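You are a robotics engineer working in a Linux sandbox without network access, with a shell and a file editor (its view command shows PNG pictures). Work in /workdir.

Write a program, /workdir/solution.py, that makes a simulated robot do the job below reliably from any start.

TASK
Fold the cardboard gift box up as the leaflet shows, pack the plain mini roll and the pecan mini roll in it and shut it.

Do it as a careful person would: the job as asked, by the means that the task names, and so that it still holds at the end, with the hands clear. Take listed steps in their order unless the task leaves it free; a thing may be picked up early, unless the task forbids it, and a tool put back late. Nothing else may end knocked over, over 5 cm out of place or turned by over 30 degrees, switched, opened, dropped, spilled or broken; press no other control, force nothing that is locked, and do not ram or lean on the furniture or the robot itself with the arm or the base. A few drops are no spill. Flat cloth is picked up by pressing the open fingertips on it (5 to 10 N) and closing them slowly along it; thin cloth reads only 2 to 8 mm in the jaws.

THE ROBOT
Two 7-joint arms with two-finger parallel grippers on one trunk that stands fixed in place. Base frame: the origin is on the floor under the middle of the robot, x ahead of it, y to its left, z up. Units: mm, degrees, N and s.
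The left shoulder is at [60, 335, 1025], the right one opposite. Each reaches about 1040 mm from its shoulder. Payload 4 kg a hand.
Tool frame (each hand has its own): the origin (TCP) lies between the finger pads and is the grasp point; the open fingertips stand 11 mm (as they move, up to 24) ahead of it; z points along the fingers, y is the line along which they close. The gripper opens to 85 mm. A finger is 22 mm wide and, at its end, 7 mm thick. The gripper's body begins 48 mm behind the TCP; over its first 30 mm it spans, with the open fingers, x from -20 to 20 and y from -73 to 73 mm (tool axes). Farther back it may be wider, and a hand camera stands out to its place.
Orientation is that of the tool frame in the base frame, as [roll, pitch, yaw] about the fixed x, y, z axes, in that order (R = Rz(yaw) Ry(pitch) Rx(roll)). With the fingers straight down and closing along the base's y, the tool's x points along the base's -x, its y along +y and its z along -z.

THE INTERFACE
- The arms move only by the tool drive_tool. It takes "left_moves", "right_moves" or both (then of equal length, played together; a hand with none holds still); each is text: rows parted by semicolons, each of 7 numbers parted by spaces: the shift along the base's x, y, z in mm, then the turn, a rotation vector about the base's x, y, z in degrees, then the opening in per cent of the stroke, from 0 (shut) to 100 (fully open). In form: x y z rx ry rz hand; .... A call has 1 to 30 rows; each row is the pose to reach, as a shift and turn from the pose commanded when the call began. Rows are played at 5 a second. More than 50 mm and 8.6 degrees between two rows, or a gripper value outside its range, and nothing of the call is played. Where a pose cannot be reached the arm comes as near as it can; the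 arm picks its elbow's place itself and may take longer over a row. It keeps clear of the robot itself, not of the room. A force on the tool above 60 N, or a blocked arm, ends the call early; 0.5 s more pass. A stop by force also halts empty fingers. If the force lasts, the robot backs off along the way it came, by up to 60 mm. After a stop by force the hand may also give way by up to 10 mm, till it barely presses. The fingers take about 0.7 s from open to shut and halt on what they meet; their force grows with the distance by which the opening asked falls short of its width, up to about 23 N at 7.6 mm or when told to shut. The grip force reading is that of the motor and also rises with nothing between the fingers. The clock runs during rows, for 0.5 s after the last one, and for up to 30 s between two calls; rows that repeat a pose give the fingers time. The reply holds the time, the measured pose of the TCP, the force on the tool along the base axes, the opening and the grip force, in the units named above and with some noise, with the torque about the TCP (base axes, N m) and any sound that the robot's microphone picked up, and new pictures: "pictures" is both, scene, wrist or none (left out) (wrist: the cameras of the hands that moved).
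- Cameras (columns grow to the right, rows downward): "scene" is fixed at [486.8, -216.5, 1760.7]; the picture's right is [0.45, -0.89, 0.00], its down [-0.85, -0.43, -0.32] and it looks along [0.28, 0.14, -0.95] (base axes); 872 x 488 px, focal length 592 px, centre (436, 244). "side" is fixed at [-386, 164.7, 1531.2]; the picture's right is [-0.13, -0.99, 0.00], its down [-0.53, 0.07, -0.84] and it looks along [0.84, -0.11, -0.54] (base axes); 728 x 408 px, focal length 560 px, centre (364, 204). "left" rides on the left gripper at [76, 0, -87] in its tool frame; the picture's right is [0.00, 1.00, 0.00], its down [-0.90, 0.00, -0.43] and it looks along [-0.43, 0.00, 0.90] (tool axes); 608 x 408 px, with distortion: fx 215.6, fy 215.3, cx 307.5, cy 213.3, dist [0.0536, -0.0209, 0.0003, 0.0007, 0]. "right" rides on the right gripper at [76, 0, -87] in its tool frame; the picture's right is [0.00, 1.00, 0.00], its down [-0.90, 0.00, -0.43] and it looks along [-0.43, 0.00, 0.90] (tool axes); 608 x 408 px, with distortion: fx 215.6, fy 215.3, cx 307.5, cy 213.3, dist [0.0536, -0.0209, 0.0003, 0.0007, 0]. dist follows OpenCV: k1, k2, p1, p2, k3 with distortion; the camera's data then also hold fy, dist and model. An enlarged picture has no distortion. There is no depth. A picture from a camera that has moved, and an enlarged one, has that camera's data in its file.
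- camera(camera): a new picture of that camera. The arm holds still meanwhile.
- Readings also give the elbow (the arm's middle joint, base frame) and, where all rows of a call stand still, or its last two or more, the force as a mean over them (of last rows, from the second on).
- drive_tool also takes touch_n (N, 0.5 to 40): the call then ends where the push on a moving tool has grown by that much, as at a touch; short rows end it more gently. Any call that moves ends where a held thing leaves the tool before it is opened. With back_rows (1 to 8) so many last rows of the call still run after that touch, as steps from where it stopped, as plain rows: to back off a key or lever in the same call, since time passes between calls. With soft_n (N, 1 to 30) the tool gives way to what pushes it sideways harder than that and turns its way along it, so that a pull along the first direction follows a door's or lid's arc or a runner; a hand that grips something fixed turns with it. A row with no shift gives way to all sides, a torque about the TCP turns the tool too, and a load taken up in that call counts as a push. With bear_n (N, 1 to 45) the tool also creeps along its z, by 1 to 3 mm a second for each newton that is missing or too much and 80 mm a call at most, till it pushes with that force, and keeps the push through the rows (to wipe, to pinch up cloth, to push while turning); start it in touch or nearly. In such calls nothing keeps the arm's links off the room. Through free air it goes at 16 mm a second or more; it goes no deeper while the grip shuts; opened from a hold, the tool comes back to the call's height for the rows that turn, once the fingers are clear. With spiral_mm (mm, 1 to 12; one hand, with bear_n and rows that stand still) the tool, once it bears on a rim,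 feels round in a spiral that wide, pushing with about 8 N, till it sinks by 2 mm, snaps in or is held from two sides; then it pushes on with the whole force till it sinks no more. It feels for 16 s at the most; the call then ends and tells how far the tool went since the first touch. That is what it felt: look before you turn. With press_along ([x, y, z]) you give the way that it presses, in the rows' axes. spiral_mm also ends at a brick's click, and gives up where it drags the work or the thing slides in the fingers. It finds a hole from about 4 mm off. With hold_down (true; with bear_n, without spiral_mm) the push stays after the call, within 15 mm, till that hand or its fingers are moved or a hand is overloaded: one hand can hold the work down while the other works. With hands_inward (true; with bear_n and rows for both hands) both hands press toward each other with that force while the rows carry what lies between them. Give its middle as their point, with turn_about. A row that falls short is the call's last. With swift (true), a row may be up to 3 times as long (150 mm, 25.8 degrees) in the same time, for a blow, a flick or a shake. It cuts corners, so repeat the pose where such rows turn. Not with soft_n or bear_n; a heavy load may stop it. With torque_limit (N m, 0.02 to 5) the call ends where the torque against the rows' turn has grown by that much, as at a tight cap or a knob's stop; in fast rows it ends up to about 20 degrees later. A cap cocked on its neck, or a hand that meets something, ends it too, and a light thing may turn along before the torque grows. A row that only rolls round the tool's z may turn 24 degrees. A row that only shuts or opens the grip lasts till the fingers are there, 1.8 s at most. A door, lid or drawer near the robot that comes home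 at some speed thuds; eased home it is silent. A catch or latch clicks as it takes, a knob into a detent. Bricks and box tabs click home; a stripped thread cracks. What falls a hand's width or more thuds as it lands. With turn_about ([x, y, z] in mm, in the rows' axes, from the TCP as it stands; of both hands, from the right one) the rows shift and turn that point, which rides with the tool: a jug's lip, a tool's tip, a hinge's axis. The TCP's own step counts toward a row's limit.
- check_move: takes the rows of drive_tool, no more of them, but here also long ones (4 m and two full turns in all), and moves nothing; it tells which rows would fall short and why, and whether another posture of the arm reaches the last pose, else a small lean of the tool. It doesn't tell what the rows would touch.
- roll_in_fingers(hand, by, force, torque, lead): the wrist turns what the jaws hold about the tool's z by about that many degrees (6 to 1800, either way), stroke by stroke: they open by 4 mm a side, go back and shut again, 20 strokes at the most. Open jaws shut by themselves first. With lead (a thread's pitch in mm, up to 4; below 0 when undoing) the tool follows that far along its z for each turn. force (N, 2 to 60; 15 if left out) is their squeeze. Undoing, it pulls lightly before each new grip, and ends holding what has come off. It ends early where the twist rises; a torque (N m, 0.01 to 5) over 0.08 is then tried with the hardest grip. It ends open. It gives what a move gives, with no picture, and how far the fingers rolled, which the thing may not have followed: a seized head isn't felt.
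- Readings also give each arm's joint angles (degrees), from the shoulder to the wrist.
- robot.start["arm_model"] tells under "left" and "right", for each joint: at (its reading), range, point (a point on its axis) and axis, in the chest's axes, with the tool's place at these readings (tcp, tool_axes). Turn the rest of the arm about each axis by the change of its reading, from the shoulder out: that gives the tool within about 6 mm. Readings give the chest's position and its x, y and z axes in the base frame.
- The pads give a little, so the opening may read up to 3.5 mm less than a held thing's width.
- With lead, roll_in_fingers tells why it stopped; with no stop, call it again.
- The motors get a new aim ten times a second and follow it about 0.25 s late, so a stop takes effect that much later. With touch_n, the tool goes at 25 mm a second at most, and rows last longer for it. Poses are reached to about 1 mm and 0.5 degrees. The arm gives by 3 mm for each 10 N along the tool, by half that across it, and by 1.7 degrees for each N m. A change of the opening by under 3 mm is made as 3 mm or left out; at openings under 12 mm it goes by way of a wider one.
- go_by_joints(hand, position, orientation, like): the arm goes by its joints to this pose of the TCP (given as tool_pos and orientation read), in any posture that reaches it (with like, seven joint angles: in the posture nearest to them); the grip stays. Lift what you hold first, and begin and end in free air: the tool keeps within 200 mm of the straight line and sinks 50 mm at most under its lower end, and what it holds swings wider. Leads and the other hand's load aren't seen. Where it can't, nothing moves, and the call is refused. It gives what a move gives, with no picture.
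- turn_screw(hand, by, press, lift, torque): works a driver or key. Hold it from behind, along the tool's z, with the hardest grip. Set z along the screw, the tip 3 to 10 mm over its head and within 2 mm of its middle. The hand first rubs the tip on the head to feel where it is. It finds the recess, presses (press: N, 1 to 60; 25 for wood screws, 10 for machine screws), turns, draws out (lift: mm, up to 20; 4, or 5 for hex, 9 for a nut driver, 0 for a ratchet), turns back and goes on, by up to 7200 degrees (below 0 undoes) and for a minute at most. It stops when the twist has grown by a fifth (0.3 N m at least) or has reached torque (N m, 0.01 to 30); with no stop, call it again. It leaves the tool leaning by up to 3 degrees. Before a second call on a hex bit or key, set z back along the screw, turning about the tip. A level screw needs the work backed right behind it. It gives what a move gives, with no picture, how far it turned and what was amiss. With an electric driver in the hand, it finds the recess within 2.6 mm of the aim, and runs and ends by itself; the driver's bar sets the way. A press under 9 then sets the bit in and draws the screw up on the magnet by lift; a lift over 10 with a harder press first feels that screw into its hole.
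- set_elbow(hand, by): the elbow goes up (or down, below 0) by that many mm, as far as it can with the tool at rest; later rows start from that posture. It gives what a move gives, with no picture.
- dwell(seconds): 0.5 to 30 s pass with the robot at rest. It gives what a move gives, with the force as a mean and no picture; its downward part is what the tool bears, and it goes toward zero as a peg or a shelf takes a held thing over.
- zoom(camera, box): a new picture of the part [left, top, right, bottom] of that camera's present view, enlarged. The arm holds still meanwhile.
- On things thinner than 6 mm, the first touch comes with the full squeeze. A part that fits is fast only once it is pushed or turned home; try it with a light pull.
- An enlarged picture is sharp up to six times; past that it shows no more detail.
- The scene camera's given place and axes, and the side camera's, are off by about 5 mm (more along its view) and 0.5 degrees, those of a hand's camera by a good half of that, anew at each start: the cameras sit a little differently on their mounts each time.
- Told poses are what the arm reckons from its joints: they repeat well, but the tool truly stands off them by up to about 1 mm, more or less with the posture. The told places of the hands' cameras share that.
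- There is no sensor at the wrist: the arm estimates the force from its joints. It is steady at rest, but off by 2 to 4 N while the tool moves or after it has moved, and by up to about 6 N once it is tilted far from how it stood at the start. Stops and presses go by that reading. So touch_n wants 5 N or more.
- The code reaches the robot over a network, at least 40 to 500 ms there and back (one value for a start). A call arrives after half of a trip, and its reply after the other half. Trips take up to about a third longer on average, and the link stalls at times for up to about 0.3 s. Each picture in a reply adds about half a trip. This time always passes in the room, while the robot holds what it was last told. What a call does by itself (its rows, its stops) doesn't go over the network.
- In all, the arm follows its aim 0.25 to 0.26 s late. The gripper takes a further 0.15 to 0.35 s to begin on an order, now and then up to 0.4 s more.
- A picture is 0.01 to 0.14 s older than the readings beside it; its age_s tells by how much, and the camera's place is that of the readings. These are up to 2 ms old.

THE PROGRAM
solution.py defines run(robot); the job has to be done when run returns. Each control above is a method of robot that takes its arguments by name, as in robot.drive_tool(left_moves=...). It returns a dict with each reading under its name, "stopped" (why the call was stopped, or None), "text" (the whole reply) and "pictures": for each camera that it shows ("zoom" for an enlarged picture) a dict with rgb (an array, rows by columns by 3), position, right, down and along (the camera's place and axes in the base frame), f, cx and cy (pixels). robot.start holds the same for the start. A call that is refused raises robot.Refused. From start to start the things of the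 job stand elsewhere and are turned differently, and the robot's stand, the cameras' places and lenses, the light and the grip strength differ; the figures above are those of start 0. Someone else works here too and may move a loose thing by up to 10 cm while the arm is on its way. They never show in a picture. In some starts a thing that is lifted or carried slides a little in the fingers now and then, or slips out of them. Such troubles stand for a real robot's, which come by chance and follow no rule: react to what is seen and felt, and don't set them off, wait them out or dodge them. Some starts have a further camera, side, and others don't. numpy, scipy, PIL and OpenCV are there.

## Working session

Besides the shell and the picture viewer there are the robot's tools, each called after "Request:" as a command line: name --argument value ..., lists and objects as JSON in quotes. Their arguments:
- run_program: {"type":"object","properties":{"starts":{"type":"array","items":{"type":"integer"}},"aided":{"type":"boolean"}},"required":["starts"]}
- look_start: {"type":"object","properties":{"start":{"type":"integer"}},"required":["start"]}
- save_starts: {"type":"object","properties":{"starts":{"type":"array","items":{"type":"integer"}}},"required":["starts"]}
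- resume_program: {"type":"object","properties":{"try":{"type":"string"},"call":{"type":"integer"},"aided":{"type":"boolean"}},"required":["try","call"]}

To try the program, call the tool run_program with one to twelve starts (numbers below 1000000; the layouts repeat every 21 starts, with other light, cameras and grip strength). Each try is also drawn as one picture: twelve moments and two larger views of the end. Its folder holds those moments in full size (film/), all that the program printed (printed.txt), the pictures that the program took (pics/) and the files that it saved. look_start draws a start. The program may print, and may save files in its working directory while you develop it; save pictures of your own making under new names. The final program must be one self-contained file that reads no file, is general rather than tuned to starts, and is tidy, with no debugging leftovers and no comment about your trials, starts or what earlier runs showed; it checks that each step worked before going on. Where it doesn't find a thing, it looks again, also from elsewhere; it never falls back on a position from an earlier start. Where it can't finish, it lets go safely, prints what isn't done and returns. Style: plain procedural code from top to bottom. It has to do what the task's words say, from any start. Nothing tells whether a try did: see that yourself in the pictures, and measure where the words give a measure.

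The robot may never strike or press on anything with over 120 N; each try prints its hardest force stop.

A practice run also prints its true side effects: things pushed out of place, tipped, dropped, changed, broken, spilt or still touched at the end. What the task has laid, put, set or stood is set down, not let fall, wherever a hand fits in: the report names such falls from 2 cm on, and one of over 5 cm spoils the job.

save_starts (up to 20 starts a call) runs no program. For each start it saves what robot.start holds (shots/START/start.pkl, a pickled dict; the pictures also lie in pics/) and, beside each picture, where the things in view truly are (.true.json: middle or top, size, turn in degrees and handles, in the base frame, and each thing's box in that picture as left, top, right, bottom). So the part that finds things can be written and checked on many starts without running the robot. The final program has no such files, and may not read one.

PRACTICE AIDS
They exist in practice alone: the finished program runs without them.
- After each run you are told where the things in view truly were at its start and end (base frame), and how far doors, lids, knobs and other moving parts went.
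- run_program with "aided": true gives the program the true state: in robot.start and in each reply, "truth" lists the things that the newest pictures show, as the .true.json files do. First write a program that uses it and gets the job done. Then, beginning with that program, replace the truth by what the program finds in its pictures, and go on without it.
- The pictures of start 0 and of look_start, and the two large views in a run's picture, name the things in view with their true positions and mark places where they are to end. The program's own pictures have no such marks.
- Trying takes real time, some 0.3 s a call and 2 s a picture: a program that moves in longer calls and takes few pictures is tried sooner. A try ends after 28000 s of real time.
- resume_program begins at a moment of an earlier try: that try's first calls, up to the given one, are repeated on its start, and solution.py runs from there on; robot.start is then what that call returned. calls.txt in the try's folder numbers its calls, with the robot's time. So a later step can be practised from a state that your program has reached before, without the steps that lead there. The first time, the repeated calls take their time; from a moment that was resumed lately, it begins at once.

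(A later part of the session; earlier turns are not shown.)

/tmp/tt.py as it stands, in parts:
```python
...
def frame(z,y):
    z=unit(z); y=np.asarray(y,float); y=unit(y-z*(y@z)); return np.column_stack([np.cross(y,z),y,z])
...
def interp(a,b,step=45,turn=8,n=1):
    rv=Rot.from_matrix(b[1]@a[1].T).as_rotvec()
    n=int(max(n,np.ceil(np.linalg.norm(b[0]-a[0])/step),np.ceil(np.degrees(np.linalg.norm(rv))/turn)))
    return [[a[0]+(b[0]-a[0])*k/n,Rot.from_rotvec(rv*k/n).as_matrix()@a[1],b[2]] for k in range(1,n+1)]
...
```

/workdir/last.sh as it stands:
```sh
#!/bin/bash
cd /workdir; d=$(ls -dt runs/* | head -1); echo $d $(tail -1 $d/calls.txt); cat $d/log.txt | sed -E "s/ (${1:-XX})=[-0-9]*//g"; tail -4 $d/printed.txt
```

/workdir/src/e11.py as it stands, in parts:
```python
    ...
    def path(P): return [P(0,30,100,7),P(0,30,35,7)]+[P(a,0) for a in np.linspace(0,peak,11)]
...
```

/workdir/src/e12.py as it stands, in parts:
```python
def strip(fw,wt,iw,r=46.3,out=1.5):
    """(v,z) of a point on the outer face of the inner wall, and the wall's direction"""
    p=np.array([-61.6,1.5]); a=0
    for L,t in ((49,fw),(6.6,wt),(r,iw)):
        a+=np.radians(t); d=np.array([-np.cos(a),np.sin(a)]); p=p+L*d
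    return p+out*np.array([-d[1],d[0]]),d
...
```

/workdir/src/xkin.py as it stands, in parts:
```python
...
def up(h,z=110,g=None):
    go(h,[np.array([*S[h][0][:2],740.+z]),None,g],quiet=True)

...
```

```bash
cd /workdir; ./last.sh '[LR][FB]E|IW|WT|FW|LS|RS'
```

```text
runs/029_start9 152 323.8 s drive_tool
  LOOK  box(456 -208 742 y-28 t0) FL=102
 t=271.9 | r tcp[ 39.9  43.6 185.2] err[ 92.3 261.2 -74.8] F[-0.   2.1  1.7] w14.1 gf0.1 stopped in row 6 (left hand): the force on the tool passed its limit at 60  ['stops so far: 1, the hardest at 60 N'] box(456 -208 742 y-28 t0) FL=102
 t=274.8 | l tcp[-157.1  296.1  260. ] err[-19.9 -22.8   0. ] F[-0.8 -0.3  0.7] w0.0 gf17.0  ['stops so far: 1, the hardest at 60 N'] box(456 -208 742 y-28 t0)
 t=276.6 | l tcp[-157.   296.2  260.5] err[-19.7 -22.8   0.5] F[-0.2  0.5  3.9] w0.0 gf17.5  ['stops so far: 1, the hardest at 60 N'] box(456 -208 742 y-28 t0)
jump left 6.1s margin 32 reach 620 psi 0 q [ 23.  52.   3.  66. 141. -71. -67.] dq 3 err [ 0.  0. -0.] 
 t=283.9 | l tcp[  0.5 174.8  36.4] err[ 0.4 -0.4  1.2] F[0.6 0.7 0.1] w0.0 gf17.4  ['stops so far: 1, the hardest at 60 N'] box(456 -208 742 y-28 t0) FL=102
hold t=285.6 | l tcp[  0.5 175.1  28.1] err[ 0.5 -0.1 13.9] F[-8.6  2.7 21.4] w0.0 gf13.2  ['stops so far: 1, the hardest at 60 N'] box(456 -208 741 y-28 t0) FL=102
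 t=287.5 | r tcp[ 38.1  42.4 184.6] err[-2.1 -0.2 -0.6] F[-3.1  0.1 -1. ] w70.4 gf0.0  ['stops so far: 1, the hardest at 60 N'] box(457 -208 741 y-28 t0) FL=102
 t=289.5 | r tcp[ 37.8  41.9 184.3] err[-2.7 -0.5 -0.9] F[-1.8 -0.1 -2. ] w70.4 gf0.1  ['stops so far: 1, the hardest at 60 N'] box(457 -208 741 y-28 t0) FL=102
REFUSED it found no way there; nothing moved from [  60.   48.   74.   89.  -39.   78. -101.] to [  22.   52.    0.   59.   -3.   71. -140.] margin 30.69418770419358
rows t=292.0 | r tcp[ 88.6 181.2 117.9] err[-3.4 -0.2 -0. ] F[-1.5  0.7 -0.8] w70.4 gf0.1  ['stops so far: 1, the hardest at 60 N'] box(457 -209 742 y-28 t0) FL=102
 t=293.3 | r tcp[ 93.5 178.3  31.5] err[-0.5 -5.1  7.6] F[ 0.7 -6.6 11.4] w71.7 gf2.6  ['stops so far: 1, the hardest at 60 N'] box(457 -209 742 y-28 t0) FL=102
near t=294.7 | r tcp[ 92.8 177.7  29.1] err[ 3.  -7.7 12.7] F[ 6.6 -7.  18.8] w71.7 gf2.0  ['stops so far: 1, the hardest at 60 N'] box(457 -209 742 y-28 t0) FL=102
bear t=298.4 | r tcp[ 70.8 173.   39.2] err[-18.6  -1.3  -4.2] F[ 7.3 -8.6 -6.6] w67.5 gf0.0  ['stops so far: 1, the hardest at 60 N'] box(458 -207 742 y-28 t0) FL=102
125 t=301.1 | r tcp[ 58.7 185.2  59.8] err[ 5.  -0.2  5.2] F[ 6.8 -7.3  0.9] w13.1 gf0.1  ['stops so far: 1, the hardest at 60 N'] box(465 -204 741 y-28 t0) FL=102
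160 t=302.9 | r tcp[ 48.6 181.7  47.5] err[ 6.  -4.7  8.5] F[  8.5 -13.3   7.6] w12.8 gf0.1  ['stops so far: 1, the hardest at 60 N'] box(463 -203 741 y-28 t0) FL=102
flat t=304.4 | r tcp[ 50.7 182.1  42.6] err[ 5.  -3.8 17.2] F[  3.9 -17.4  22.6] w14.7 gf0.0  ['stops so far: 1, the hardest at 60 N'] box(463 -203 742 y-28 t0) FL=102
  waited 5 r [ 50.5 182.2  42.6] [  3.8 -17.4  22.3] gf 0.1 box(463 -203 742 y-28 t0) FL=102
back t=311.5 | r tcp[ 54.5 181.3  61.9] err[ 0.1 -2.  -7.5] F[  4.7 -10.4 -16.1] w14.1 gf0.2  ['stops so far: 1, the hardest at 60 N'] box(464 -203 742 y-29 t0) FL=102
 t=313.1 | r tcp[ 50.9 165.6  64.1] err[-10.6 -14.1 -65.9] F[-1.2  0.1 -2.5] w14.7 gf0.0 stopped in row 2 (right hand): the arm was blocked (hand on the other arm); ['stops so far: 2, the hardest at 60 N'] box(463 -204 742 y-29 t0) FL=102
 t=314.8 | r tcp[ 52.9 164.8  60.1] err[ 1.4 -1.6 -4. ] F[  2.   -0.9 -10.5] w68.8 gf0.0  ['stops so far: 2, the hardest at 60 N'] box(463 -204 742 y-29 t0) FL=102
REFUSED it found no way there; nothing moved from [  50.   66.   61.   68.  -52.   80. -114.] to [  51.   39.   15.   88.   -8.   53. -153.] margin 22.47112030541811
rows t=316.5 | r tcp[ 30.7 173.4  74.6] err[102.7 -66.9 -43.3] F[-1.6  2.3 -0.5] w71.0 gf0.1 stopped in row 4 (right hand): the force on the tool passed its limit at 66 ['stops so far: 3, the hardest at 66 N'] box(463 -204 742 y-29 t0) FL=102
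 t=318.1 | r tcp[-31.8 180.2  47.9] err[ 51.1 -31.1  24. ] F[-0.2 -0.2 -0.6] w73.0 gf0.2 stopped in row 3 (left hand): the arm was blocked (hand on the other arm);  ['stops so far: 4, the hardest at 66 N'] box(455 -189 742 y-28 t0) LW=1 FL=102 RW=1
near t=320.1 | r tcp[-63.3 180.   31.9] err[ 18.9 -13.8  15.5] F[30.3 -7.7 19.6] w75.2 gf2.0  ['stops so far: 4, the hardest at 66 N'] box(446 -183 742 y-28 t0) LW=1 FL=102 RW=1
bear t=323.8 | r tcp[-11.3 181.9  43.4] err[ 65.5 -37.   -0. ] F[-2.4 -3.5  1.1] w71.7 gf0.2  ['stops so far: 4, the hardest at 66 N'] box(456 -187 742 y-29 t0) LW=1 FL=102 RW=1
           ~~~~~~~~~~~~^^
Refused: row 1 steps farther than a row can; nothing moved
```

```bash
cd /workdir; mkdir -p lib; cat > lib/a_base.py <<'E'
import itertools

import cv2
import numpy as np
from scipy.optimize import least_squares
from scipy.spatial.transform import Rotation

HANDS = ("left", "right")
OTHER = {"left": "right", "right": "left"}
X, Y, Z = np.eye(3)
TABLE = 740.0

# What is known of the robot and the room while the job runs.
state = {}


class Trouble(Exception):
    """A step cannot be carried out."""


# ---------------------------------------------------------------- poses (4 x 4 matrices)

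def unit(vector):
    vector = np.asarray(vector, float)
    return vector / np.linalg.norm(vector)


def shift(x=0.0, y=0.0, z=0.0):
    pose = np.eye(4)
    pose[:3, 3] = x, y, z
    return pose


def turn(axis, degrees, about=(0, 0, 0)):
    pose = np.eye(4)
    pose[:3, :3] = cv2.Rodrigues(unit(axis) * np.radians(degrees))[0]
    pose[:3, 3] = about - pose[:3, :3] @ about
    return pose


def aim(point, along, across):
    """The pose at a point whose z runs along one direction and whose y runs across."""
    along = unit(along)
    across = unit(across - along * np.dot(across, along))
    pose = shift(*point)
    pose[:3, :3] = np.column_stack([np.cross(across, along), across, along])
    return pose


def carry(pose, points):
    return np.asarray(points, float) @ pose[:3, :3].T + pose[:3, 3]


def flat_pose(x, y, yaw):
    return shift(x, y, TABLE) @ turn(Z, yaw)


def yaw_of(pose):
    return np.degrees(np.arctan2(pose[1, 0], pose[0, 0]))


def turn_between(first, second):
    """The rotation vector, in degrees, that takes one pose to another."""
    return np.degrees(Rotation.from_matrix(second[:3, :3] @ first[:3, :3].T).as_rotvec())


def between(first, second, step=45.0, swing=8.0):
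    """Poses on the straight way from one pose to another, without the first."""
    way, spin = second[:3, 3] - first[:3, 3], turn_between(first, second)
    count = int(max(1, np.ceil(np.linalg.norm(way) / step), np.ceil(np.linalg.norm(spin) / swing)))
    parts = np.arange(1, count + 1)[:, None] / count
    poses = np.tile(first, (count, 1, 1))
    poses[:, :3, 3] += parts * way
    poses[:, :3, :3] = Rotation.from_rotvec(parts * np.radians(spin)).as_matrix() @ first[:3, :3]
    return list(poses)


# ---------------------------------------------------------------- the arms

UPPER_ARM, FOREARM, WRIST_TO_TCP = 420.8, 314.4, 309.5
SHOULDER = {"left": np.array([60.0, 335, 1025]), "right": np.array([60.0, -335, 1025])}
REACH = 724.0
STROKE = 85.0
HALF_TURN = turn(Z, 180)

# Balls (x, y, z, radius in the tool frame) that cover a hand; the first six ride with the fingers.
HAND_BALLS = np.array([
    [0, 4, 8, 13], [0, -4, 8, 13], [0, 9, -20, 17], [0, -9, -20, 17], [0, 40, -56, 24], [0, -40, -56, 24],
    [0, 0, -62, 28], [0, 0, -98, 44], [0, 0, -138, 46], [0, 0, -180, 48], [0, 0, -225, 48],
    [0, 0, -270, 50], [0, 0, -310, 56], [79, 0, -97, 30], [45, 0, -118, 24], [63, 24, -152, 38],
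    [63, -24, -152, 38], [-52, 0, -102, 28]], float)
BALL_TRAVEL = np.array([.5, -.5, .5, -.5, .17, -.17] + [0] * 12)
RADII = np.concatenate([HAND_BALLS[:, 3], [48] * 4, [60], [54] * 5])


def tip(opening):
    """How far the fingertips stand ahead of the TCP."""
    return float(np.interp(opening, [0, 20, 40, 60, 70, 85], [24.3, 23.9, 22.0, 18.3, 15.8, 11.0]))


def posture(hand, poses):
    """With the elbow up: wrist, elbow, the wrist's distance, and the elbow's and wrist's angles."""
    wrist = poses[:, :3, 3] - WRIST_TO_TCP * poses[:, :3, 2]
    way = wrist - SHOULDER[hand]
    distance = np.linalg.norm(way, axis=1, keepdims=True)
    way = way / distance
    span = np.clip(distance, 150, UPPER_ARM + FOREARM - 1)
    ahead = (UPPER_ARM ** 2 - FOREARM ** 2 + span ** 2) / (2 * span)
    side = np.cross(Z, way)
    side /= np.linalg.norm(side, axis=1, keepdims=True)
    upper = ahead * way + np.sqrt(UPPER_ARM ** 2 - ahead ** 2) * np.cross(way, side)
    lower = (span * way - upper) / FOREARM
    local = np.stack([np.cross(side, lower), side, lower], 1) @ poses[:, :3, :3]
    angles = np.degrees([np.arccos(np.clip((upper * lower).sum(1) / UPPER_ARM, -1, 1)),
                         np.arctan2(local[:, 1, 2], local[:, 0, 2]),
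                         np.arccos(np.clip(local[:, 2, 2], -1, 1)),
                         np.arctan2(-local[:, 2, 1], local[:, 2, 0])]).T
    return wrist, SHOULDER[hand] + upper, distance[:, 0], angles


def balls(hand, poses, opening):
    """Centres (poses x balls x 3) of the balls that cover the whole arm."""
    poses = np.reshape(poses, (-1, 4, 4))
    wrist, elbow = posture(hand, poses)[:2]
    local = HAND_BALLS[:, :3] + np.outer(BALL_TRAVEL * opening, Y)
    parts = np.arange(1, 6)[:, None] / 5
    return np.concatenate([local @ poses[:, :3, :3].transpose(0, 2, 1) + poses[:, None, :3, 3],
                           wrist[:, None] + parts * (elbow - wrist)[:, None],
                           elbow[:, None] + parts * (SHOULDER[hand] - elbow)[:, None]], 1)


def arm_gap(first, second):
    """The least room between two arms, over all the poses of each."""
    first, second = first.reshape(-1, 3), second.reshape(-1, 3)
    squares = (first ** 2).sum(1)[:, None] + (second ** 2).sum(1) - 2 * first @ second.T
    radii = np.resize(RADII, len(first))[:, None] + np.resize(RADII, len(second))
    return (np.sqrt(np.maximum(squares, 0)) - radii).min()


def block_gap(centres, block, radii=RADII):
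    """The least room between balls and a block, given as its pose and its two corners."""
    pose, low, high = block
    local = (centres - pose[:3, 3]) @ pose[:3, :3]
    outside = np.maximum(np.maximum(low - local, local - high), 0)
    return (np.linalg.norm(outside, axis=-1) - radii).min()


def strain(hand, poses, opening=0.0, blocks=None):
    """How badly an arm manages a run of poses: below 1 with ease, from 10 on not at all."""
    poses = np.reshape(poses, (-1, 4, 4))
    distance, angles = posture(hand, poses)[2:]
    angles = np.degrees(np.unwrap(np.radians(angles), axis=0))
    centres = balls(hand, poses, opening)
    blocks = state["blocks"].values() if blocks is None else blocks
    spare = [(REACH - distance.max()) / 25, (140 - angles[:, 0].max()) / 15, (150 - abs(angles[:, 1]).max()) / 30,
             (116 - angles[:, 2].max()) / 12, (angles[:, 2].min() - 12) / 15, (168 - abs(angles[:, 3]).max()) / 20,
             ((centres[:, 4:, 2] - RADII[4:]).min() - TABLE) / 8]
    spare += [(block_gap(centres, block) - 10) / 30 for block in blocks]
    return sum(map(shortfall, spare))


def shortfall(spare):
    """The cost of a margin: nothing from 1 up, 10 and more once it is used up."""
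    return 0.0 if spare >= 1 else 3 * (1 - spare) ** 2 if spare >= 0 else 10 - spare


# ---------------------------------------------------------------- driving

def call(control, **arguments):
    reply = getattr(state["robot"], control)(**arguments)
    state["reply"].update(reply)
    return reply


def measured(hand):
    pose = shift(*state["reply"][hand + "_tool_pos"])
    pose[:3, :3] = Rotation.from_euler("xyz", state["reply"][hand + "_orientation"], degrees=True).as_matrix()
    return pose


def force(hand):
    return np.array(state["reply"][hand + "_contact_force"])


def width(hand):
    return state["reply"][hand + "_grip_width"]


def drive(paths, openings=None, step=45.0, swing=8.0, may_stop=False, **options):
    """Take one hand or both through poses, with one opening (mm) a hand or one for each pose."""
    rows = {}
    for hand, poses in paths.items():
        wanted = np.broadcast_to((openings or {}).get(hand, state["opening"][hand]), len(poses))
        last, rows[hand] = state["aim"][hand], []
        for pose, opening in zip(poses, wanted):
            rows[hand] += [(part, opening) for part in between(last, pose, step, swing)]
            last = pose
    count = max(map(len, rows.values()))
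    for first in range(0, count, 30):
        moves = {}
        for hand in rows:
            start = state["aim"][hand]
            part = [rows[hand][min(i, len(rows[hand]) - 1)] for i in range(first, min(count, first + 30))]
            moves[hand + "_moves"] = ";".join(
                " ".join("%.2f" % n for n in (*(pose - start)[:3, 3], *turn_between(start, pose), opening / STROKE * 100))
                for pose, opening in part)
            state["aim"][hand], state["opening"][hand] = part[-1]
        reply = call("drive_tool", pictures="none", **moves, **options)
        short = "out of reach" in reply["text"]
        if reply["stopped"] or short or "bear_n" in options:
            for hand in rows:
                state["aim"][hand] = measured(hand)
        if short or reply["stopped"] and not may_stop:
            raise Trouble("a move ended early: %s" % (reply["stopped"] or "out of reach"))
        if reply["stopped"]:
            break
    return reply


def move(hand, *poses, opening=None, **options):
    return drive({hand: poses}, None if opening is None else {hand: opening}, **options)


def grip(hand, opening):
    """Open or shut the fingers where the hand stands."""
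    return move(hand, *[state["aim"][hand]] * 3, opening=opening)


def nudge(hand, way, **options):
    return move(hand, shift(*way) @ state["aim"][hand], **options)


def swing_over(hand, first, second):
    """Poses from one to another, rolled the way round that the wrist allows."""
    axis = np.cross(first[:3, 2], second[:3, 2]) + 1e-9 * X
    tilt = np.degrees(np.arccos(np.clip(first[:3, 2] @ second[:3, 2], -1, 1)))
    roll = yaw_of(np.linalg.inv(turn(axis, tilt) @ first) @ second)
    ends = posture(hand, np.array([first, second]))[3]
    change = ends[1, 3] - ends[0, 3] + (ends[1, 1] - ends[0, 1]) * np.cos(np.radians(ends[:, 2].mean()))
    roll += 360 * np.round((change - roll) / 360)
    way = second[:3, 3] - first[:3, 3]
    count = int(max(1, np.ceil(np.linalg.norm(way) / 42), np.ceil(np.hypot(tilt, roll) / 7.8)))
    poses = [turn(axis, tilt * k / count) @ first @ turn(Z, roll * k / count) for k in range(1, count + 1)]
    for k, pose in enumerate(poses, 1):
        pose[:3, 3] = first[:3, 3] + way * k / count
    return poses


def route(hand, goal, opening):
    """The best way through free air to a pose, and its cost."""
    start = state["aim"][hand]
    other = balls(OTHER[hand], state["aim"][OTHER[hand]], state["opening"][OTHER[hand]])
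    blocks = [*state["blocks"].values(), carton_block()]
    ends = balls(hand, np.array([start, goal]), opening)
    room = min(25.0, arm_gap(ends, other) - 3)
    floor = max(strain(hand, pose, opening, blocks) for pose in (start, goal))
    toward_shoulder = unit((SHOULDER[hand] - (start + goal)[:3, 3] / 2) * [1, 1, 0])
    sideways = np.cross(Z, toward_shoulder)
    best = (np.inf, None)
    for rise, back, aside in itertools.product((0, 70, 160, 260), (0, 100, 200), (0, 120, -120)):
        detour = rise * Z + back * toward_shoulder + aside * sideways
        if np.linalg.norm(detour) / 200 > best[0]:
            continue
        stops = [start, shift(*detour) @ start, shift(*detour) @ goal, goal] if detour.any() else [start, goal]
        poses = [pose for leg in zip(stops, stops[1:]) for pose in swing_over(hand, *leg)]
        cost = np.linalg.norm(detour) / 200 + max(0, strain(hand, poses, opening, blocks) - floor)
        cost += shortfall((arm_gap(balls(hand, np.array(poses), opening), other) - room) / 25 + 1)
        best = min(best, (cost, poses), key=lambda entry: entry[0])
    return best


def travel(hand, goal, opening=None):
    """Go through free air to a pose, and keep the elbow up."""
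    opening = state["opening"][hand] if opening is None else opening
    state["aim"][hand] = measured(hand)
    cost, poses = route(hand, goal, max(opening, state["opening"][hand]))
    if cost >= 10 and np.linalg.norm((state["aim"][OTHER[hand]] - rest_pose(OTHER[hand]))[:3, 3]) > 5 \
            and OTHER[hand] not in state["busy"]:
        travel(OTHER[hand], rest_pose(OTHER[hand]))
        cost, poses = route(hand, goal, max(opening, state["opening"][hand]))
    if cost >= 10:
        raise Trouble("no free way for the %s hand" % hand)
    for first in range(0, len(poses), 15):
        move(hand, *poses[first:first + 15], opening=opening)
        raise_elbow(hand)
    state["aim"][hand] = measured(hand)


def raise_elbow(hand):
    lack = posture(hand, measured(hand)[None])[1][0, 2] - state["reply"][hand + "_elbow"][2]
    if lack > 8:
        call("set_elbow", hand=hand, by=float(lack))


def rest_pose(hand):
    side = 1 if hand == "left" else -1
    return aim((380, side * 330, 1060), -Z, -Y)
E
cat > lib/b_box.py <<'E'


# ---------------------------------------------------------------- the carton
# The box frame lies on the table under the middle of the base: x runs along the back wall, y towards the lid.

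CARD = 3.0


def mirrored(half):
    return half + [(-x, y) for x, y in reversed(half)]


# Each panel: the panel it hangs on, a point of its crease, the way it extends, and its outline in the flat blank.
PANELS = {
    "base": (None, None, None, mirrored([(84, -61.6), (84, 61.7)])),
    "front wall": ("base", (0, -61.6), -Y, mirrored([(85.5, -61.6), (85.5, -110.6)])),
    "wall top": ("front wall", (0, -110.6), -Y, mirrored([(82, -110.6), (82, -117.2)])),
    "inner wall": ("wall top", (0, -117.2), -Y, mirrored([(82, -117.2), (78.5, -163.5)])),
    "back wall": ("base", (0, 61.7), Y, mirrored([(84.5, 61.7), (84.5, 110.6)])),
    "lid": ("back wall", (0, 110.6), Y, mirrored([(80, 110.6), (80, 223.8)])),
    "flap": ("lid", (0, 223.8), Y, mirrored([(75, 223.8), (63.5, 266)])),
}
SIDES = {"left": -1, "right": 1}
for _name, _s in SIDES.items():
    PANELS[_name + " side"] = ("base", (84 * _s, 0), X * _s, [
        (x * _s, y) for x, y in [(84, -58.2), (133.3, -58.2), (133.3, 58.2), (84, 58.2)]])
    PANELS[_name + " front ear"] = (_name + " side", (109 * _s, -58.2), -Y, [
        (x * _s, y) for x, y in [(87, -58.2), (87, -117.3), (121, -117.3), (131.5, -97), (131.5, -58.2)]])
    PANELS[_name + " back ear"] = (_name + " side", (109 * _s, 58.2), Y, [
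        (x * _s, y) for x, y in [(87, 58.2), (87, 116), (121, 116), (131.5, 96), (131.5, 58.2)]])
    PANELS[_name + " wing"] = ("lid", (79.5 * _s, 170), X * _s, [
        (x * _s, y) for x, y in [(80, 119), (87, 120), (95, 126), (103, 137), (112, 150), (120.5, 163),
                                 (120.5, 202.5), (80, 218.5)]])


def panel_pose(name, folds):
    """What takes a panel's points from the flat blank to their place in the box frame."""
    parent, crease, way, _ = PANELS[name]
    if parent is None:
        return np.eye(4)
    return panel_pose(parent, folds) @ turn(np.cross(way, Z), folds.get(name, 0), np.array([*crease, CARD / 2]))


def outline(name, folds, height=CARD / 2):
    return carry(panel_pose(name, folds), [(x, y, height) for x, y in PANELS[name][3]])


def carton_block():
    corners = np.concatenate([outline(name, state["folds"]) for name in PANELS])
    return state["box"], corners.min(0) - [0, 0, 50], corners.max(0)
E
cat > lib/x_dev.py <<'E'


# ---------------------------------------------------------------- development aids
import builtins
np.set_printoptions(precision=1, suppress=True, linewidth=200)
LOG = open('log.txt', 'w')
def print(*a): builtins.print(*a, file=LOG, flush=True)
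SHORT = {'left side':'LS','right side':'RS','left front ear':'LFE','right front ear':'RFE','left back ear':'LBE','right back ear':'RBE','front wall':'FW','wall top':'WT','inner wall':'IW','back wall':'BW','lid':'LID','flap':'FL','left wing':'LW','right wing':'RW'}
def truth():
    return {t['name'].replace('cardboard gift box','').replace('lid ','').strip():t for t in state['reply'].get('truth') or []}
def tfolds():
    return {n:t['now'] for n,t in truth().items() if 'now' in t}
def tbox():
    T=truth(); M={'':(0,0),'back wall':(0,61.7),'front wall':(0,-61.6),'left side':(-84,0),'right side':(84,0)}
    A=[m for n,m in M.items() if n in T]; B=[T[n]['pivot' if n else 'centre'][:2] for n in M if n in T]
    A=np.array(A,float);B=np.array(B,float);A0=A-A.mean(0);B0=B-B.mean(0)
    a=np.degrees(np.arctan2((A0[:,0]*B0[:,1]-A0[:,1]*B0[:,0]).sum(),(A0*B0).sum())) if len(A)>2 else T['']['yaw']
    c=B.mean(0)-turn(Z,a)[:2,:2]@A.mean(0)
    return flat_pose(c[0],c[1],a)
def cheat():
    state['box']=tbox(); state['folds'].update(tfolds())
def say(tag,*hands):
    r=state['reply']; B=state['box']; T=truth(); out=[tag,'#%d'%state['calls']]
    for h in hands:
        m=measured(h)
        out.append('| %s%s e%s F%s w%.1f'%(h[0],carry(np.linalg.inv(B),m[:3,3]).round(),B[:3,:3].T@(m-state['aim'][h])[:3,3],B[:3,:3].T@force(h),width(h)))
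    if '' in T:
        t=T['']; out.append('| box%s y%d t%d'%(carry(np.linalg.inv(B),t['centre']).round(),(t['yaw']-yaw_of(B)+180)%360-180,t['tilt']))
    seen=state.setdefault('said',{})
    for n,a in tfolds().items():
        if abs(a-seen.get(n,0))>1.2: out.append('%s=%.0f'%(SHORT[n],a)); seen[n]=a
    print(*out)
_call=call
def call(control,**kw):
    r=_call(control,**kw); state['calls']+=1
    for l in r['text'].split('\n'):
        if l.startswith('heard') or 'out of reach' in l: print('   ',l[:200])
    if r.get('stopped'): print('    STOP',r['stopped'][:100])
    return r
def begin(robot,calls=0):
    state.update(robot=robot,reply=dict(robot.start),blocks={},folds={},busy=set(),calls=calls)
    state['aim']={h:measured(h) for h in HANDS}
    state['opening']={h:min(85,width(h)) if width(h)>3.5 else 0 for h in HANDS}
def shot(*cams):
    for c in cams: call('camera',camera=c)
E
cat > /tmp/t1.py <<'E'
exec(open('lib/a_base.py').read()); exec(open('lib/b_box.py').read())
import pickle,glob
for n in (0,3,9):
    s=pickle.load(open(f'shots/{n}/start.pkl','rb')); state['reply']=s
    for h in HANDS:
        w,e,d,a=posture(h,measured(h)[None]); print(n,h,s[h+'_joint angles'],a.round(),e.round(),s[h+'_elbow'])
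for h in HANDS: print(posture(h,rest_pose(h)[None]))
P=np.array([rest_pose('left')@turn(Z,a) for a in (0,20,40)]); print(posture('left',P)[3])
E
python /tmp/t1.py
```

```text
0 left [0.2, 32.1, -36.2, 77.5, 18.8, 76.4, 143.5] [[ 78.   0.  74. 158.]] [[ 242.  262. 1397.]] [280.1, 335.9, 1383.1]
0 right [-21.9, 30.4, -60.0, 79.9, 26.1, 84.4, 143.0] [[  81.   -0.   79. -165.]] [[ 197. -300. 1421.]] [249.8, -415.1, 1390.9]
3 left [-18.9, 29.0, -50.3, 87.6, 22.9, 74.1, 145.9] [[ 89.   0.  70. 166.]] [[ 207.  298. 1418.]] [246.2, 401.9, 1395.0]
3 right [-25.9, 34.9, -57.1, 88.4, 30.1, 73.3, 144.7] [[  90.    0.   67. -171.]] [[ 228. -308. 1410.]] [269.1, -441.1, 1372.9]
9 left [45.5, 24.0, -3.6, 82.5, 1.5, 73.5, 130.9] [[ 82.  -0.  74. 132.]] [[ 175.  205. 1408.]] [184.0, 212.1, 1408.9]
9 right [-13.2, 2.6, 19.8, 107.5, -1.0, 70.0, -146.7] [[107.   0.  70. 149.]] [[  77. -345. 1445.]] [79.1, -341.0, 1445.0]
(array([[ 380. ,  330. , 1369.5]]), array([[  74.96961093,  334.76609983, 1445.53358491]]), array([470.21830037]), array([[101.95606408,   0.        ,  76.00500698,  -0.89517371]]))
(array([[ 380. , -330. , 1369.5]]), array([[  74.96961093, -334.76609983, 1445.53358491]]), array([470.21830037]), array([[101.95606408,   0.        ,  76.00500698,   0.89517371]]))
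[[101.95606408   0.          76.00500698  -0.89517371]
 [101.95606408   0.          76.00500698  19.10482629]
 [101.95606408   0.          76.00500698  39.10482629]]
```

```bash
cd /workdir; cat > lib/c_plan.py <<'E'


# ---------------------------------------------------------------- who does what

def panel_block(name, folds):
    corners = np.array(PANELS[name][3])
    return panel_pose(name, folds), np.append(corners.min(0), 0), np.append(corners.max(0), CARD)


def holds(points, folds):
    """Poses (box frame) in which a shut fingertip presses on one of the points and clears the card."""
    blocks = [panel_block(name, folds) for name in PANELS]
    found = []
    for point, azimuth, lean, roll in itertools.product(points, range(0, 360, 30), (25, 40), (0, 180)):
        pose = (shift(*point) @ turn(Z, azimuth) @ turn(Y, lean) @ shift(11) @ aim((0, 0, 0), -Z, Y)
                @ turn(Z, roll) @ shift(z=-tip(0)))
        pose = shift(*(-2 * 11 * pose[:3, 0] * (pose[2, 0] > 0) * 0)) @ pose
        centres = carry(pose, HAND_BALLS[2:, :3])
        if min(block_gap(centres, block, HAND_BALLS[2:, 3]) for block in blocks) > 4:
            found.append(pose)
    return found


def best_plan(ways, opening, presses, box):
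    """The cheapest (cost, worker, way, hold) among a step's ways of working and of holding."""
    best = (np.inf, None, None, None)
    for worker in HANDS:
        holder = OTHER[worker]
        held = sorted((strain(holder, box @ pose), k) for k, pose in enumerate(presses))
        for way, poses in ways.items():
            cost = strain(worker, box @ np.array(poses), opening)
            if not presses:
                best = min(best, (cost, worker, way, None), key=lambda plan: plan[0])
                continue
            working = balls(worker, box @ np.array(poses), opening)
            for extra, k in held:
                if cost + extra >= best[0]:
                    break
                extra += shortfall((arm_gap(working, balls(holder, box @ presses[k], 0)) - 8) / 50)
                best = min(best, (cost + extra, worker, way, presses[k]), key=lambda plan: plan[0])
    return best


def above(pose, height):
    """The same pose with its fingertips at a height over the table."""
    return shift(z=height + tip(0) - pose[2, 3]) @ pose


def work(hand, *poses, **options):
    """Move a hand through poses given in the box frame."""
    return move(hand, *[state["box"] @ pose for pose in poses], **options)


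def lift_clear(hand):
    """Raise a hand until its fingertips are over the carton's top."""
    lack = TABLE + carton_block()[2][2] + 50 - state["aim"][hand][2, 3]
    if lack > 0:
        nudge(hand, lack * Z)
    state["busy"].discard(hand)


def hover(pose):
    return above(pose, max(carton_block()[2][2] + 30, pose[2, 3]))


def press_on(hand, pose, newtons=28):
    """Hold the carton down with a fingertip."""
    travel(hand, state["box"] @ hover(pose), 0)
    state["busy"].add(hand)
    work(hand, shift(z=6) @ pose)
    work(hand, shift(z=-newtons / 2) @ pose, step=5)
    state["held"] = (hand, measured(hand)[:3, 3], state["box"])


def follow_holder():
    """The carton slides with the fingertip that holds it."""
    hand, place, box = state["held"]
    state["box"] = shift(*(measured(hand)[:2, 3] - place[:2])) @ box


def prepare(ways, opening, presses=(), newtons=28):
    """Choose hands for a step, set the holding one down and bring the working one over its first pose."""
    cost, worker, way, press = best_plan(ways, opening, presses, state["box"])
    print('PLAN cost %.1f' % cost, worker, way, None if press is None else press[:3, 2:].T.round(1).tolist())
    if cost >= 10:
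        raise Trouble("out of reach")
    travel(worker, rest_pose(worker)) if press is not None and arm_gap(
        balls(worker, state["aim"][worker], state["opening"][worker]),
        balls(OTHER[worker], state["box"] @ np.array([press, hover(press)]), 0)) < 30 else None
    if press is None:
        travel(OTHER[worker], rest_pose(OTHER[worker]))
    else:
        press_on(OTHER[worker], press, newtons)
    travel(worker, state["box"] @ hover(ways[way][0]), opening)
    state["busy"].add(worker)
    return worker, way


def let_go():
    for hand in HANDS:
        lift_clear(hand)
E
python - <<'E'
s=open('/workdir/lib/c_plan.py').read()
s=s.replace('''        pose = (shift(*point) @ turn(Z, azimuth) @ turn(Y, lean) @ shift(11) @ aim((0, 0, 0), -Z, Y)
                @ turn(Z, roll) @ shift(z=-tip(0)))
        pose = shift(*(-2 * 11 * pose[:3, 0] * (pose[2, 0] > 0) * 0)) @ pose
''','''        pose = (shift(*point) @ turn(Z, azimuth) @ turn(Y, lean) @ aim((-PAD / 2, 0, tip(0)), -Z, Y)
                @ turn(Z, roll))
''')
open('/workdir/lib/c_plan.py','w').write(s)
s=open('/workdir/lib/a_base.py').read()
s=s.replace("STROKE = 85.0\n","STROKE = 85.0\nPAD = 22.0\n")
open('/workdir/lib/a_base.py','w').write(s)
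E
cat > lib/d_ops.py <<'E'


# ---------------------------------------------------------------- folding

def raise_panel(name, along, length, peak, points):
    """Lift a panel that lies on the table by its edge, and bend it past its place so that it stays up."""
    _, crease, out, _ = PANELS[name]
    axis = np.cross(Z, out)
    origin = np.array([*crease, 0]) + along * abs(axis)

    def pad_at(roll, reach, height, opening=70):
        pose = aim(origin + reach * out + height * Z, -Z, out)
        return turn(axis, 3.5, pose[:3, 3]) @ pose @ shift(0, -opening / 2, -tip(opening)) @ turn(Z, roll)

    def pad_on(roll, angle, opening=70):
        cos, sin = np.cos(np.radians(angle)), np.sin(np.radians(angle))
        radius = length if angle < 90 else length - 7
        below = np.interp(angle, [30, 60], [4, 8]) if angle < 90 else 0
        return pad_at(roll, radius * cos + 1.5 * sin - 1, 1.5 + radius * sin - 1.5 * cos - below, opening)

    ways = {roll: [pad_at(roll, length + 5, 0), pad_on(roll, 90), pad_on(roll, min(peak, 133))] for roll in (0, 180)}
    hand, roll = prepare(ways, 70, holds(points, state["folds"]))
    work(hand, pad_at(roll, length + 5, 6))
    work(hand, pad_at(roll, length + 5, -1.5), pad_at(roll, length, -1.5), step=4)
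    say('near',hand)
    inward = -state["box"][:3, :3] @ out
    rises = [0, 0, 0, 0, 0, 2, *np.arange(4, 0.65 * length, 3)]
    move(hand, *[shift(z=rise) @ state["aim"][hand] for rise in rises], bear_n=15, press_along=inward.tolist())
    say('bear',hand)
    state["aim"][hand] = shift(*(4 * inward)) @ state["aim"][hand]
    follow_holder()
    work(hand, *[pad_on(roll, angle) for angle in (47, 55, 65, 75, 87, 100, 110)])
    say('110',hand)
    follow_holder()
    opening = 70
    if peak > 140:
        openings = np.linspace(65, 15, 11)
        opening = openings[-1]
        work(hand, *[pad_on(roll, 115, opening) for opening in openings], opening=openings)
    work(hand, *[pad_on(roll, angle, opening) for angle in np.linspace(118, peak, 6)])
    call("dwell", seconds=5)
    say('peak',hand)
    work(hand, *[pad_on(roll, angle, opening) for angle in np.linspace(peak, 100, 4)], shift(*(6 * out)) @ pad_on(roll, 65, opening))
    state["folds"][name] = 0.58 * peak
    let_go()
    say('done')


def pinch_at(point, across, roll=0):
    """Fingers down, with their tips at a point and closing along a direction."""
    return aim(point, -Z, across) @ turn(Z, roll) @ shift(z=-tip(0))


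def fold_ear(side, end):
    """Pinch an ear and turn it in, past its place so that it stays there."""
    name, s, e = "%s %s ear" % (side, end), SIDES[side], 1 if end == "back" else -1
    crease = np.array([84 * s, 58.2 * e, 0])

    def pinch(roll, angle, outward=0):
        return turn(Z * s * e, angle, crease) @ pinch_at(crease + (outward * s, 36 * e, 35), X, roll)

    ways = {roll: [pinch(roll, 0, 7)] + [pinch(roll, angle) for angle in np.linspace(25, 148, 6)] for roll in (0, 180)}
    hand, roll = prepare(ways, 30, holds([(0, -130 * e, CARD), (-30 * s, -20 * e, CARD)], state["folds"]), 20)
    work(hand, pinch(roll, 0, 7))
    work(hand, *[pinch(roll, 0, outward) for outward in (6, 5, 3, 2, 2)], opening=0)
    say('pinch',hand)
    work(hand, *[pinch(roll, angle) for angle in np.linspace(0, 148, 20)])
    call("dwell", seconds=4)
    say('peak',hand)
    work(hand, *[pinch(roll, angle) for angle in np.linspace(148, 86, 9)])
    grip(hand, 24)
    state["folds"][name] = 86
    let_go()
    say('done')


def rock(handles, crease, angle):
    """Take the tray by a wall and tip it over a crease, so that the table bends up what lies beyond."""
    pivot = np.array([0, crease, 0.0])
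    ways = {}
    for k, (point, thick) in enumerate(handles):
        for roll in (0, 180):
            ways[k, roll] = [turn(X, -np.sign(crease) * a, pivot) @ pinch_at(point, Y, roll)
                             for a in np.linspace(0, angle, 10)]
    hand, way = prepare(ways, 30)
    poses = ways[way]
    work(hand, poses[0])
    grip(hand, 0)
    say('pinch',hand)
    work(hand, *poses[:5])
    say('half',hand)
    work(hand, *poses[5:])
    call("dwell", seconds=4)
    say('peak',hand)
    work(hand, *poses[::-1])
    grip(hand, 30)
    say('down',hand)
    cheat()
    let_go()
    say('done')
E
cat > src/e16.py <<'E'
def run(robot):
    begin(robot); cheat()
    for side,s in SIDES.items():
        raise_panel(side+' side',0,49.3,133,[(-20*s,0,CARD)]); cheat()
    for end in ('front','back'):
        for side in SIDES:
            fold_ear(side,end); cheat()
    rock([((48*s,58,22),3) for s in (-1,1)],-61.6,50)
E
cat > mk.sh <<'E'
#!/bin/bash
cd /workdir; cat lib/[a-w]_*.py lib/x_dev.py "$@" > solution.py
E
./mk.sh src/e16.py; python -c "import solution"
```

```text
(no output)
```

Request:
run_program --starts '[9]' --aided true

```text
start 9: the program crashed; ended at 0 s after 0 calls; force stops 0; side effects: none; picture: runs/030_start9/film.png
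truly, at the start (base frame, mm): cardboard gift box middle [453.0, -201.0, 741.0], turned -28.0 degrees; plain mini roll middle [692.0, -737.0, 767.0], turned 148.0 degrees; cardboard gift box inside top [453.0, -199.0, 743.0], turned -28.0 degrees; pecan mini roll middle [557.0, -652.0, 767.0], turned 148.0 degrees; cardboard gift box left back ear middle [397.0, -74.0, 741.0], turned to 0.0 degrees (shut 90.0, open 0.0); cardboard gift box left lid wing middle [446.0, -5.0, 741.0], turned to 0.0 degrees (shut 90.0, open 0.0); cardboard gift box left side middle [356.0, -150.0, 741.0], turned to 0.0 degrees (shut 90.0, open 0.0); cardboard gift box back wall middle [493.0, -124.0, 741.0], turned to -0.0 degrees (shut 90.0, open 0.0); cardboard gift box lid middle [531.0, -53.0, 741.0], turned to -0.0 degrees (shut 90.0, open 0.0); cardboard gift box lid flap middle [566.0, 15.0, 741.0], turned to 0.0 degrees (shut 90.0, open 0.0); cardboard gift box inner wall middle [387.0, -326.0, 741.0], turned to -0.0 degrees (shut 90.0, open 0.0); cardboard gift box left front ear middle [316.0, -227.0, 741.0], turned to -0.0 degrees (shut 90.0, open 0.0); cardboard gift box wall top middle [399.0, -302.0, 741.0], turned to -0.0 degrees (shut 90.0, open 0.0); cardboard gift box right lid wing middle [618.0, -95.0, 741.0], turned to 0.0 degrees (shut 90.0, open 0.0); cardboard gift box front wall middle [412.0, -277.0, 741.0], turned to -0.0 degrees (shut 90.0, open 0.0); cardboard gift box right back ear middle [588.0, -175.0, 741.0], turned to 0.0 degrees (shut 90.0, open 0.0)
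truly, at the end (base frame, mm): cardboard gift box middle [453.0, -201.0, 741.0], turned -28.0 degrees; plain mini roll middle [692.0, -737.0, 767.0], turned 148.0 degrees; cardboard gift box inside top [453.0, -199.0, 743.0], turned -28.0 degrees; pecan mini roll middle [557.0, -652.0, 767.0], turned 148.0 degrees; cardboard gift box left back ear middle [397.0, -74.0, 741.0], turned to 0.0 degrees (shut 90.0, open 0.0); cardboard gift box left lid wing middle [446.0, -5.0, 741.0], turned to 0.0 degrees (shut 90.0, open 0.0); cardboard gift box left side middle [356.0, -150.0, 741.0], turned to 0.0 degrees (shut 90.0, open 0.0); cardboard gift box back wall middle [493.0, -124.0, 741.0], turned to -0.0 degrees (shut 90.0, open 0.0); cardboard gift box lid middle [531.0, -53.0, 741.0], turned to -0.0 degrees (shut 90.0, open 0.0); cardboard gift box lid flap middle [566.0, 15.0, 741.0], turned to 0.0 degrees (shut 90.0, open 0.0); cardboard gift box inner wall middle [387.0, -326.0, 741.0], turned to -0.0 degrees (shut 90.0, open 0.0); cardboard gift box left front ear middle [316.0, -227.0, 741.0], turned to -0.0 degrees (shut 90.0, open 0.0); cardboard gift box wall top middle [399.0, -302.0, 741.0], turned to -0.0 degrees (shut 90.0, open 0.0); cardboard gift box right lid wing middle [618.0, -95.0, 741.0], turned to 0.0 degrees (shut 90.0, open 0.0); cardboard gift box front wall middle [412.0, -277.0, 741.0], turned to -0.0 degrees (shut 90.0, open 0.0); cardboard gift box right back ear middle [588.0, -175.0, 741.0], turned to 0.0 degrees (shut 90.0, open 0.0)
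truly, parts that move: cardboard gift box left back ear turns from 90 (shut) to 0 (open) degrees: 0 at the start, 0 to 0 on the way, 0 at the end; cardboard gift box left lid wing turns from 90 (shut) to 0 (open) degrees: 0 at the start, 0 to 0 on the way, 0 at the end; cardboard gift box left side turns from 90 (shut) to 0 (open) degrees: 0 at the start, 0 to 0 on the way, 0 at the end; cardboard gift box back wall turns from 90 (shut) to 0 (open) degrees: -0 at the start, -0 to -0 on the way, -0 at the end; cardboard gift box lid turns from 90 (shut) to 0 (open) degrees: -0 at the start, -0 to -0 on the way, -0 at the end; cardboard gift box lid flap turns from 90 (shut) to 0 (open) degrees: 0 at the start, 0 to 0 on the way, 0 at the end; cardboard gift box inner wall turns from 90 (shut) to 0 (open) degrees: -0 at the start, -0 to -0 on the way, -0 at the end; cardboard gift box left front ear turns from 90 (shut) to 0 (open) degrees: -0 at the start, -0 to -0 on the way, -0 at the end
Traceback (most recent call last):
  File "solution.py", line 597, in run
    raise_panel(side+' side',0,49.3,133,[(-20*s,0,CARD)]); cheat()
    ~~~~~~~~~~~^^^^^^^^^^^^^^^^^^^^^^^^^^^^^^^^^^^^^^^^^^
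  File "solution.py", line 470, in raise_panel
    hand, roll = prepare(ways, 70, holds(points, state["folds"]))
                 ~~~~~~~^^^^^^^^^^^^^^^^^^^^^^^^^^^^^^^^^^^^^^^^^
  File "solution.py", line 433, in prepare
    raise Trouble("out of reach")
<run_path>.Trouble: out of reach
```

```bash
cd /workdir; ./last.sh
```

```text
runs/030_start9
PLAN cost 10.4 left 0 [[-0.3, 0.6, -0.8], [23.6, -6.2, 28.7]]
                 ~~~~~~~^^^^^^^^^^^^^^^^^^^^^^^^^^^^^^^^^^^^^^^^^
  File "solution.py", line 433, in prepare
    raise Trouble("out of reach")
<run_path>.Trouble: out of reachtail: cannot open 'runs/030_start9/calls.txt' for reading: No such file or directory
```

```bash
cd /workdir; cat > fake.py <<'E'
import sys,pickle,runpy,time,numpy as np,os
from scipy.spatial.transform import Rotation as Rot
class Fake:
    class Refused(Exception): pass
    def __init__(s,n):
        s.start=pickle.load(open(f'/workdir/shots/{n}/start.pkl','rb')); s.r={k:v for k,v in s.start.items() if k!='pictures'}; s.n=0; s.t=0
        s.r['text']=''; s.r['stopped']=None
        for h in ('left','right'): s.r[h+'_elbow']=[0,0,3000]
    def drive_tool(s,**kw):
        s.n+=1
        for h in ('left','right'):
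            if h+'_moves' in kw:
                R=np.array([[float(x) for x in r.split()] for r in kw[h+'_moves'].split(';')]); assert len(R)<=30
                A=np.vstack([np.zeros(7),R]); assert np.linalg.norm(np.diff(A[:,:3],axis=0),axis=1).max()<50
                Q=Rot.from_rotvec(A[:,3:6],degrees=True); assert np.degrees((Q[1:]*Q[:-1].inv()).magnitude()).max()<8.6
                assert 0<=R[:,6].min() and R[:,6].max()<=100
                s.r[h+'_tool_pos']=list(s.r[h+'_tool_pos']+R[-1,:3]); s.r[h+'_orientation']=list((Q[-1]*Rot.from_euler('xyz',s.r[h+'_orientation'],degrees=True)).as_euler('xyz',degrees=True))
                s.r[h+'_grip_width']=R[-1,6]*.85; k=len(R)
        s.t+=k*.2+.8; s.r['time']=s.t
        return dict(s.r)
    def dwell(s,seconds): s.t+=seconds; return dict(s.r)
    def camera(s,**kw): return dict(s.r)
    def set_elbow(s,**kw): return dict(s.r)
LAY={0:(560.8,26.2,11.6),1:(534,-49,59.2),2:(637,271,52.1),3:(614,179,-163.4),4:(583,-18,-170.3),5:(642,236,158.4),6:(546,-10,-107.1),7:(532,-80,37.2),8:(606,230,-175.5),9:(453,-201,-27.8),10:(529,321,42.2),11:(402,-216,151.4),12:(559,88,93),13:(612,59,28.8),14:(439,-251,37.6),15:(645,218,-157),16:(577.8,218.5,-132.1),17:(582,95,68.8),18:(488,153,57.6),19:(697,270,47.4),20:(571,162,12.1)}
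if __name__=='__main__':
    os.chdir('/tmp')
    for n in map(int,sys.argv[1:]):
        G={}; exec(compile(open('/workdir/solution.py').read(),'solution.py','exec'),G)
        def cheat():
            if 'box' not in G['state']: G['state']['box']=G['flat_pose'](*LAY[n])
        G['cheat']=cheat; G['say']=lambda *a:None; G['print']=print
        r=Fake(n); t=time.time()
        try: G['run'](r)
        except G['Trouble'] as e: print('TROUBLE',e)
        print('start',n,'calls',r.n,'sim',round(r.t),'cpu %.1f'%(time.time()-t))
E
sed -i "s/\[(-20\*s,0,CARD)\]/[(-50*s,0,CARD),(-25*s,45,CARD),(-25*s,-45,CARD)]/" src/e16.py; ./mk.sh src/e16.py; python fake.py 9
```

```text
PLAN cost 1.6 left 0 [[-0.6, 0.3, -0.8], [31.2, -48.6, 28.7]]
PLAN cost 10.1 right 0 [[0.6, -0.0, -0.8], [-32.2, -45.0, 28.7]]
TROUBLE out of reach
start 9 calls 13 sim 30 cpu 0.3
```

```bash
cd /workdir; cat > /tmp/t2.py <<'E'
import sys; sys.path.insert(0,'/workdir')
import os; os.chdir('/tmp')
G=globals(); exec(open('/workdir/solution.py').read())
print=builtins.print
state.update(blocks={},folds={'left side':78})
box=flat_pose(453,-201,-27.8)
P=holds([(-50,0,CARD),(-25,45,CARD),(-25,-45,CARD)],state['folds']); print(len(P))
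out=X; axis=Y; origin=np.array([84,0,0.]); length=49.3
def pad_at(roll, reach, height, opening=70):
    pose = aim(origin + reach * out + height * Z, -Z, out)
    return turn(axis, 3.5, pose[:3, 3]) @ pose @ shift(0, -opening / 2, -tip(opening)) @ turn(Z, roll)
for roll in (0,180):
  W=box@np.array([pad_at(roll,54,0),pad_at(roll,0,43),pad_at(roll,-29,31)])
  print(roll,strain('right',W,70),posture('right',W)[3])
  A=balls('right',W,70).reshape(-1,3); res=[]
  for p in P:
    B=balls('left',box@p,0)[0]; D=np.linalg.norm(A[:,None]-B,axis=2)-np.resize(RADII,len(A))[:,None]-RADII
    i,j=np.unravel_index(D.argmin(),D.shape); res.append((round(D.min()),i//28,i%28,j,round(strain('left',box@p),1),p[:3,2].round(1),p[:3,3].round()))
  for r in sorted(res,key=lambda r:-r[0])[:6]: print(r)
E
python /tmp/t2.py
```

```text
114
0 0.0 [[ 93.6   3.1  42.  -55.9]
 [101.4   3.4  42.3 -52.1]
 [106.2   3.9  37.9 -50.2]]
(6, np.int64(2), np.int64(3), np.int64(5), np.float64(0.1), array([ 0.6, -0. , -0.8]), array([-32.,  45.,  29.]))
(6, np.int64(2), np.int64(3), np.int64(4), np.float64(0.0), array([ 0.6, -0. , -0.8]), array([-32., -45.,  29.]))
(3, np.int64(2), np.int64(17), np.int64(17), np.float64(13.9), array([ 0. ,  0.6, -0.8]), array([-25., -52.,  29.]))
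(2, np.int64(2), np.int64(7), np.int64(13), np.float64(0.0), array([ 0.6, -0. , -0.8]), array([-32., -45.,  29.]))
(-3, np.int64(2), np.int64(16), np.int64(13), np.float64(0.1), array([ 0.6, -0. , -0.8]), array([-32.,  45.,  29.]))
(-6, np.int64(2), np.int64(13), np.int64(17), 0.0, array([-0. , -0.6, -0.8]), array([-25.,  52.,  29.]))
180 0.0 [[ 93.6   3.1  42.  124.1]
 [101.4   3.4  42.3 127.9]
 [106.2   3.9  37.9 129.8]]
(6, np.int64(2), np.int64(2), np.int64(5), np.float64(0.1), array([ 0.6, -0. , -0.8]), array([-32.,  45.,  29.]))
(6, np.int64(2), np.int64(2), np.int64(4), np.float64(0.0), array([ 0.6, -0. , -0.8]), array([-32., -45.,  29.]))
(3, np.int64(2), np.int64(17), np.int64(17), 0.0, array([-0. , -0.6, -0.8]), array([-25.,  52.,  29.]))
(2, np.int64(2), np.int64(7), np.int64(13), np.float64(0.1), array([ 0.6, -0. , -0.8]), array([-32.,  45.,  29.]))
(-3, np.int64(2), np.int64(15), np.int64(13), np.float64(0.0), array([ 0.6, -0. , -0.8]), array([-32., -45.,  29.]))
(-6, np.int64(2), np.int64(7), np.int64(17), 0.0, array([-0. , -0.4, -0.9]), array([-25.,  45.,  30.]))
```

```bash
cd /workdir; python - <<'E'
s=open('/workdir/lib/d_ops.py').read()
s=s.replace("pad_on(roll, 90), pad_on(roll, min(peak, 133))]","pad_on(roll, 102), pad_on(roll, peak, 15)]")
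s=s.replace("(47, 55, 65, 75, 87, 100, 110)","(47, 55, 65, 75, 87, 102)")
s=s.replace('''    opening = 70
    if peak > 140:
        openings = np.linspace(65, 15, 11)
        opening = openings[-1]
        work(hand, *[pad_on(roll, 115, opening) for opening in openings], opening=openings)
    work(hand, *[pad_on(roll, angle, opening) for angle in np.linspace(118, peak, 6)])
''','''    openings = np.linspace(65, 15, 11)
    work(hand, *[pad_on(roll, 104, opening) for opening in openings], opening=openings)
    follow_holder()
    work(hand, *[pad_on(roll, angle, 15) for angle in np.linspace(110, peak, 6)])
''')
s=s.replace("pad_on(roll, angle, opening) for angle in np.linspace(peak, 100, 4)], shift(*(6 * out)) @ pad_on(roll, 65, opening))","pad_on(roll, angle, 15) for angle in np.linspace(peak, 100, 4)], pad_at(roll, 9, length + 8, 15))")
s=s.replace("hand, roll = prepare(ways, 70,","hand, roll = prepare(ways, (70, 70, 15),")
open('/workdir/lib/d_ops.py','w').write(s)
s=open('/workdir/lib/a_base.py').read()
s=s.replace("local = HAND_BALLS[:, :3] + np.outer(BALL_TRAVEL * opening, Y)","local = HAND_BALLS[:, :3] + np.multiply.outer(opening, np.outer(BALL_TRAVEL, Y))")
open('/workdir/lib/a_base.py','w').write(s)
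s=open('/workdir/lib/c_plan.py').read()
s=s.replace('''hover(ways[way][0]), opening)''','''hover(ways[way][0]), np.ravel(opening)[0])''')
open('/workdir/lib/c_plan.py','w').write(s)
E
./mk.sh src/e16.py; python fake.py 9
```

```text
PLAN cost 0.8 left 0 [[-0.3, 0.6, -0.8], [28.6, -51.2, 28.7]]
PLAN cost 1.3 right 180 [[-0.0, -0.6, -0.8], [-25.0, 52.2, 28.7]]
PLAN cost 2.2 right 180 [[-0.0, -0.6, -0.8], [0.0, 137.2, 28.7]]
PLAN cost 0.0 right 0 [[-0.2, -0.4, -0.9], [0.2, 130.3, 29.7]]
PLAN cost 0.0 left 0 [[-0.3, 0.6, -0.8], [3.6, -136.2, 28.7]]
PLAN cost 0.3 right 180 [[0.6, -0.0, -0.8], [-7.2, -130.0, 28.7]]
PLAN cost 0.1 right (1, 180) None
start 9 calls 83 sim 194 cpu 0.8
```

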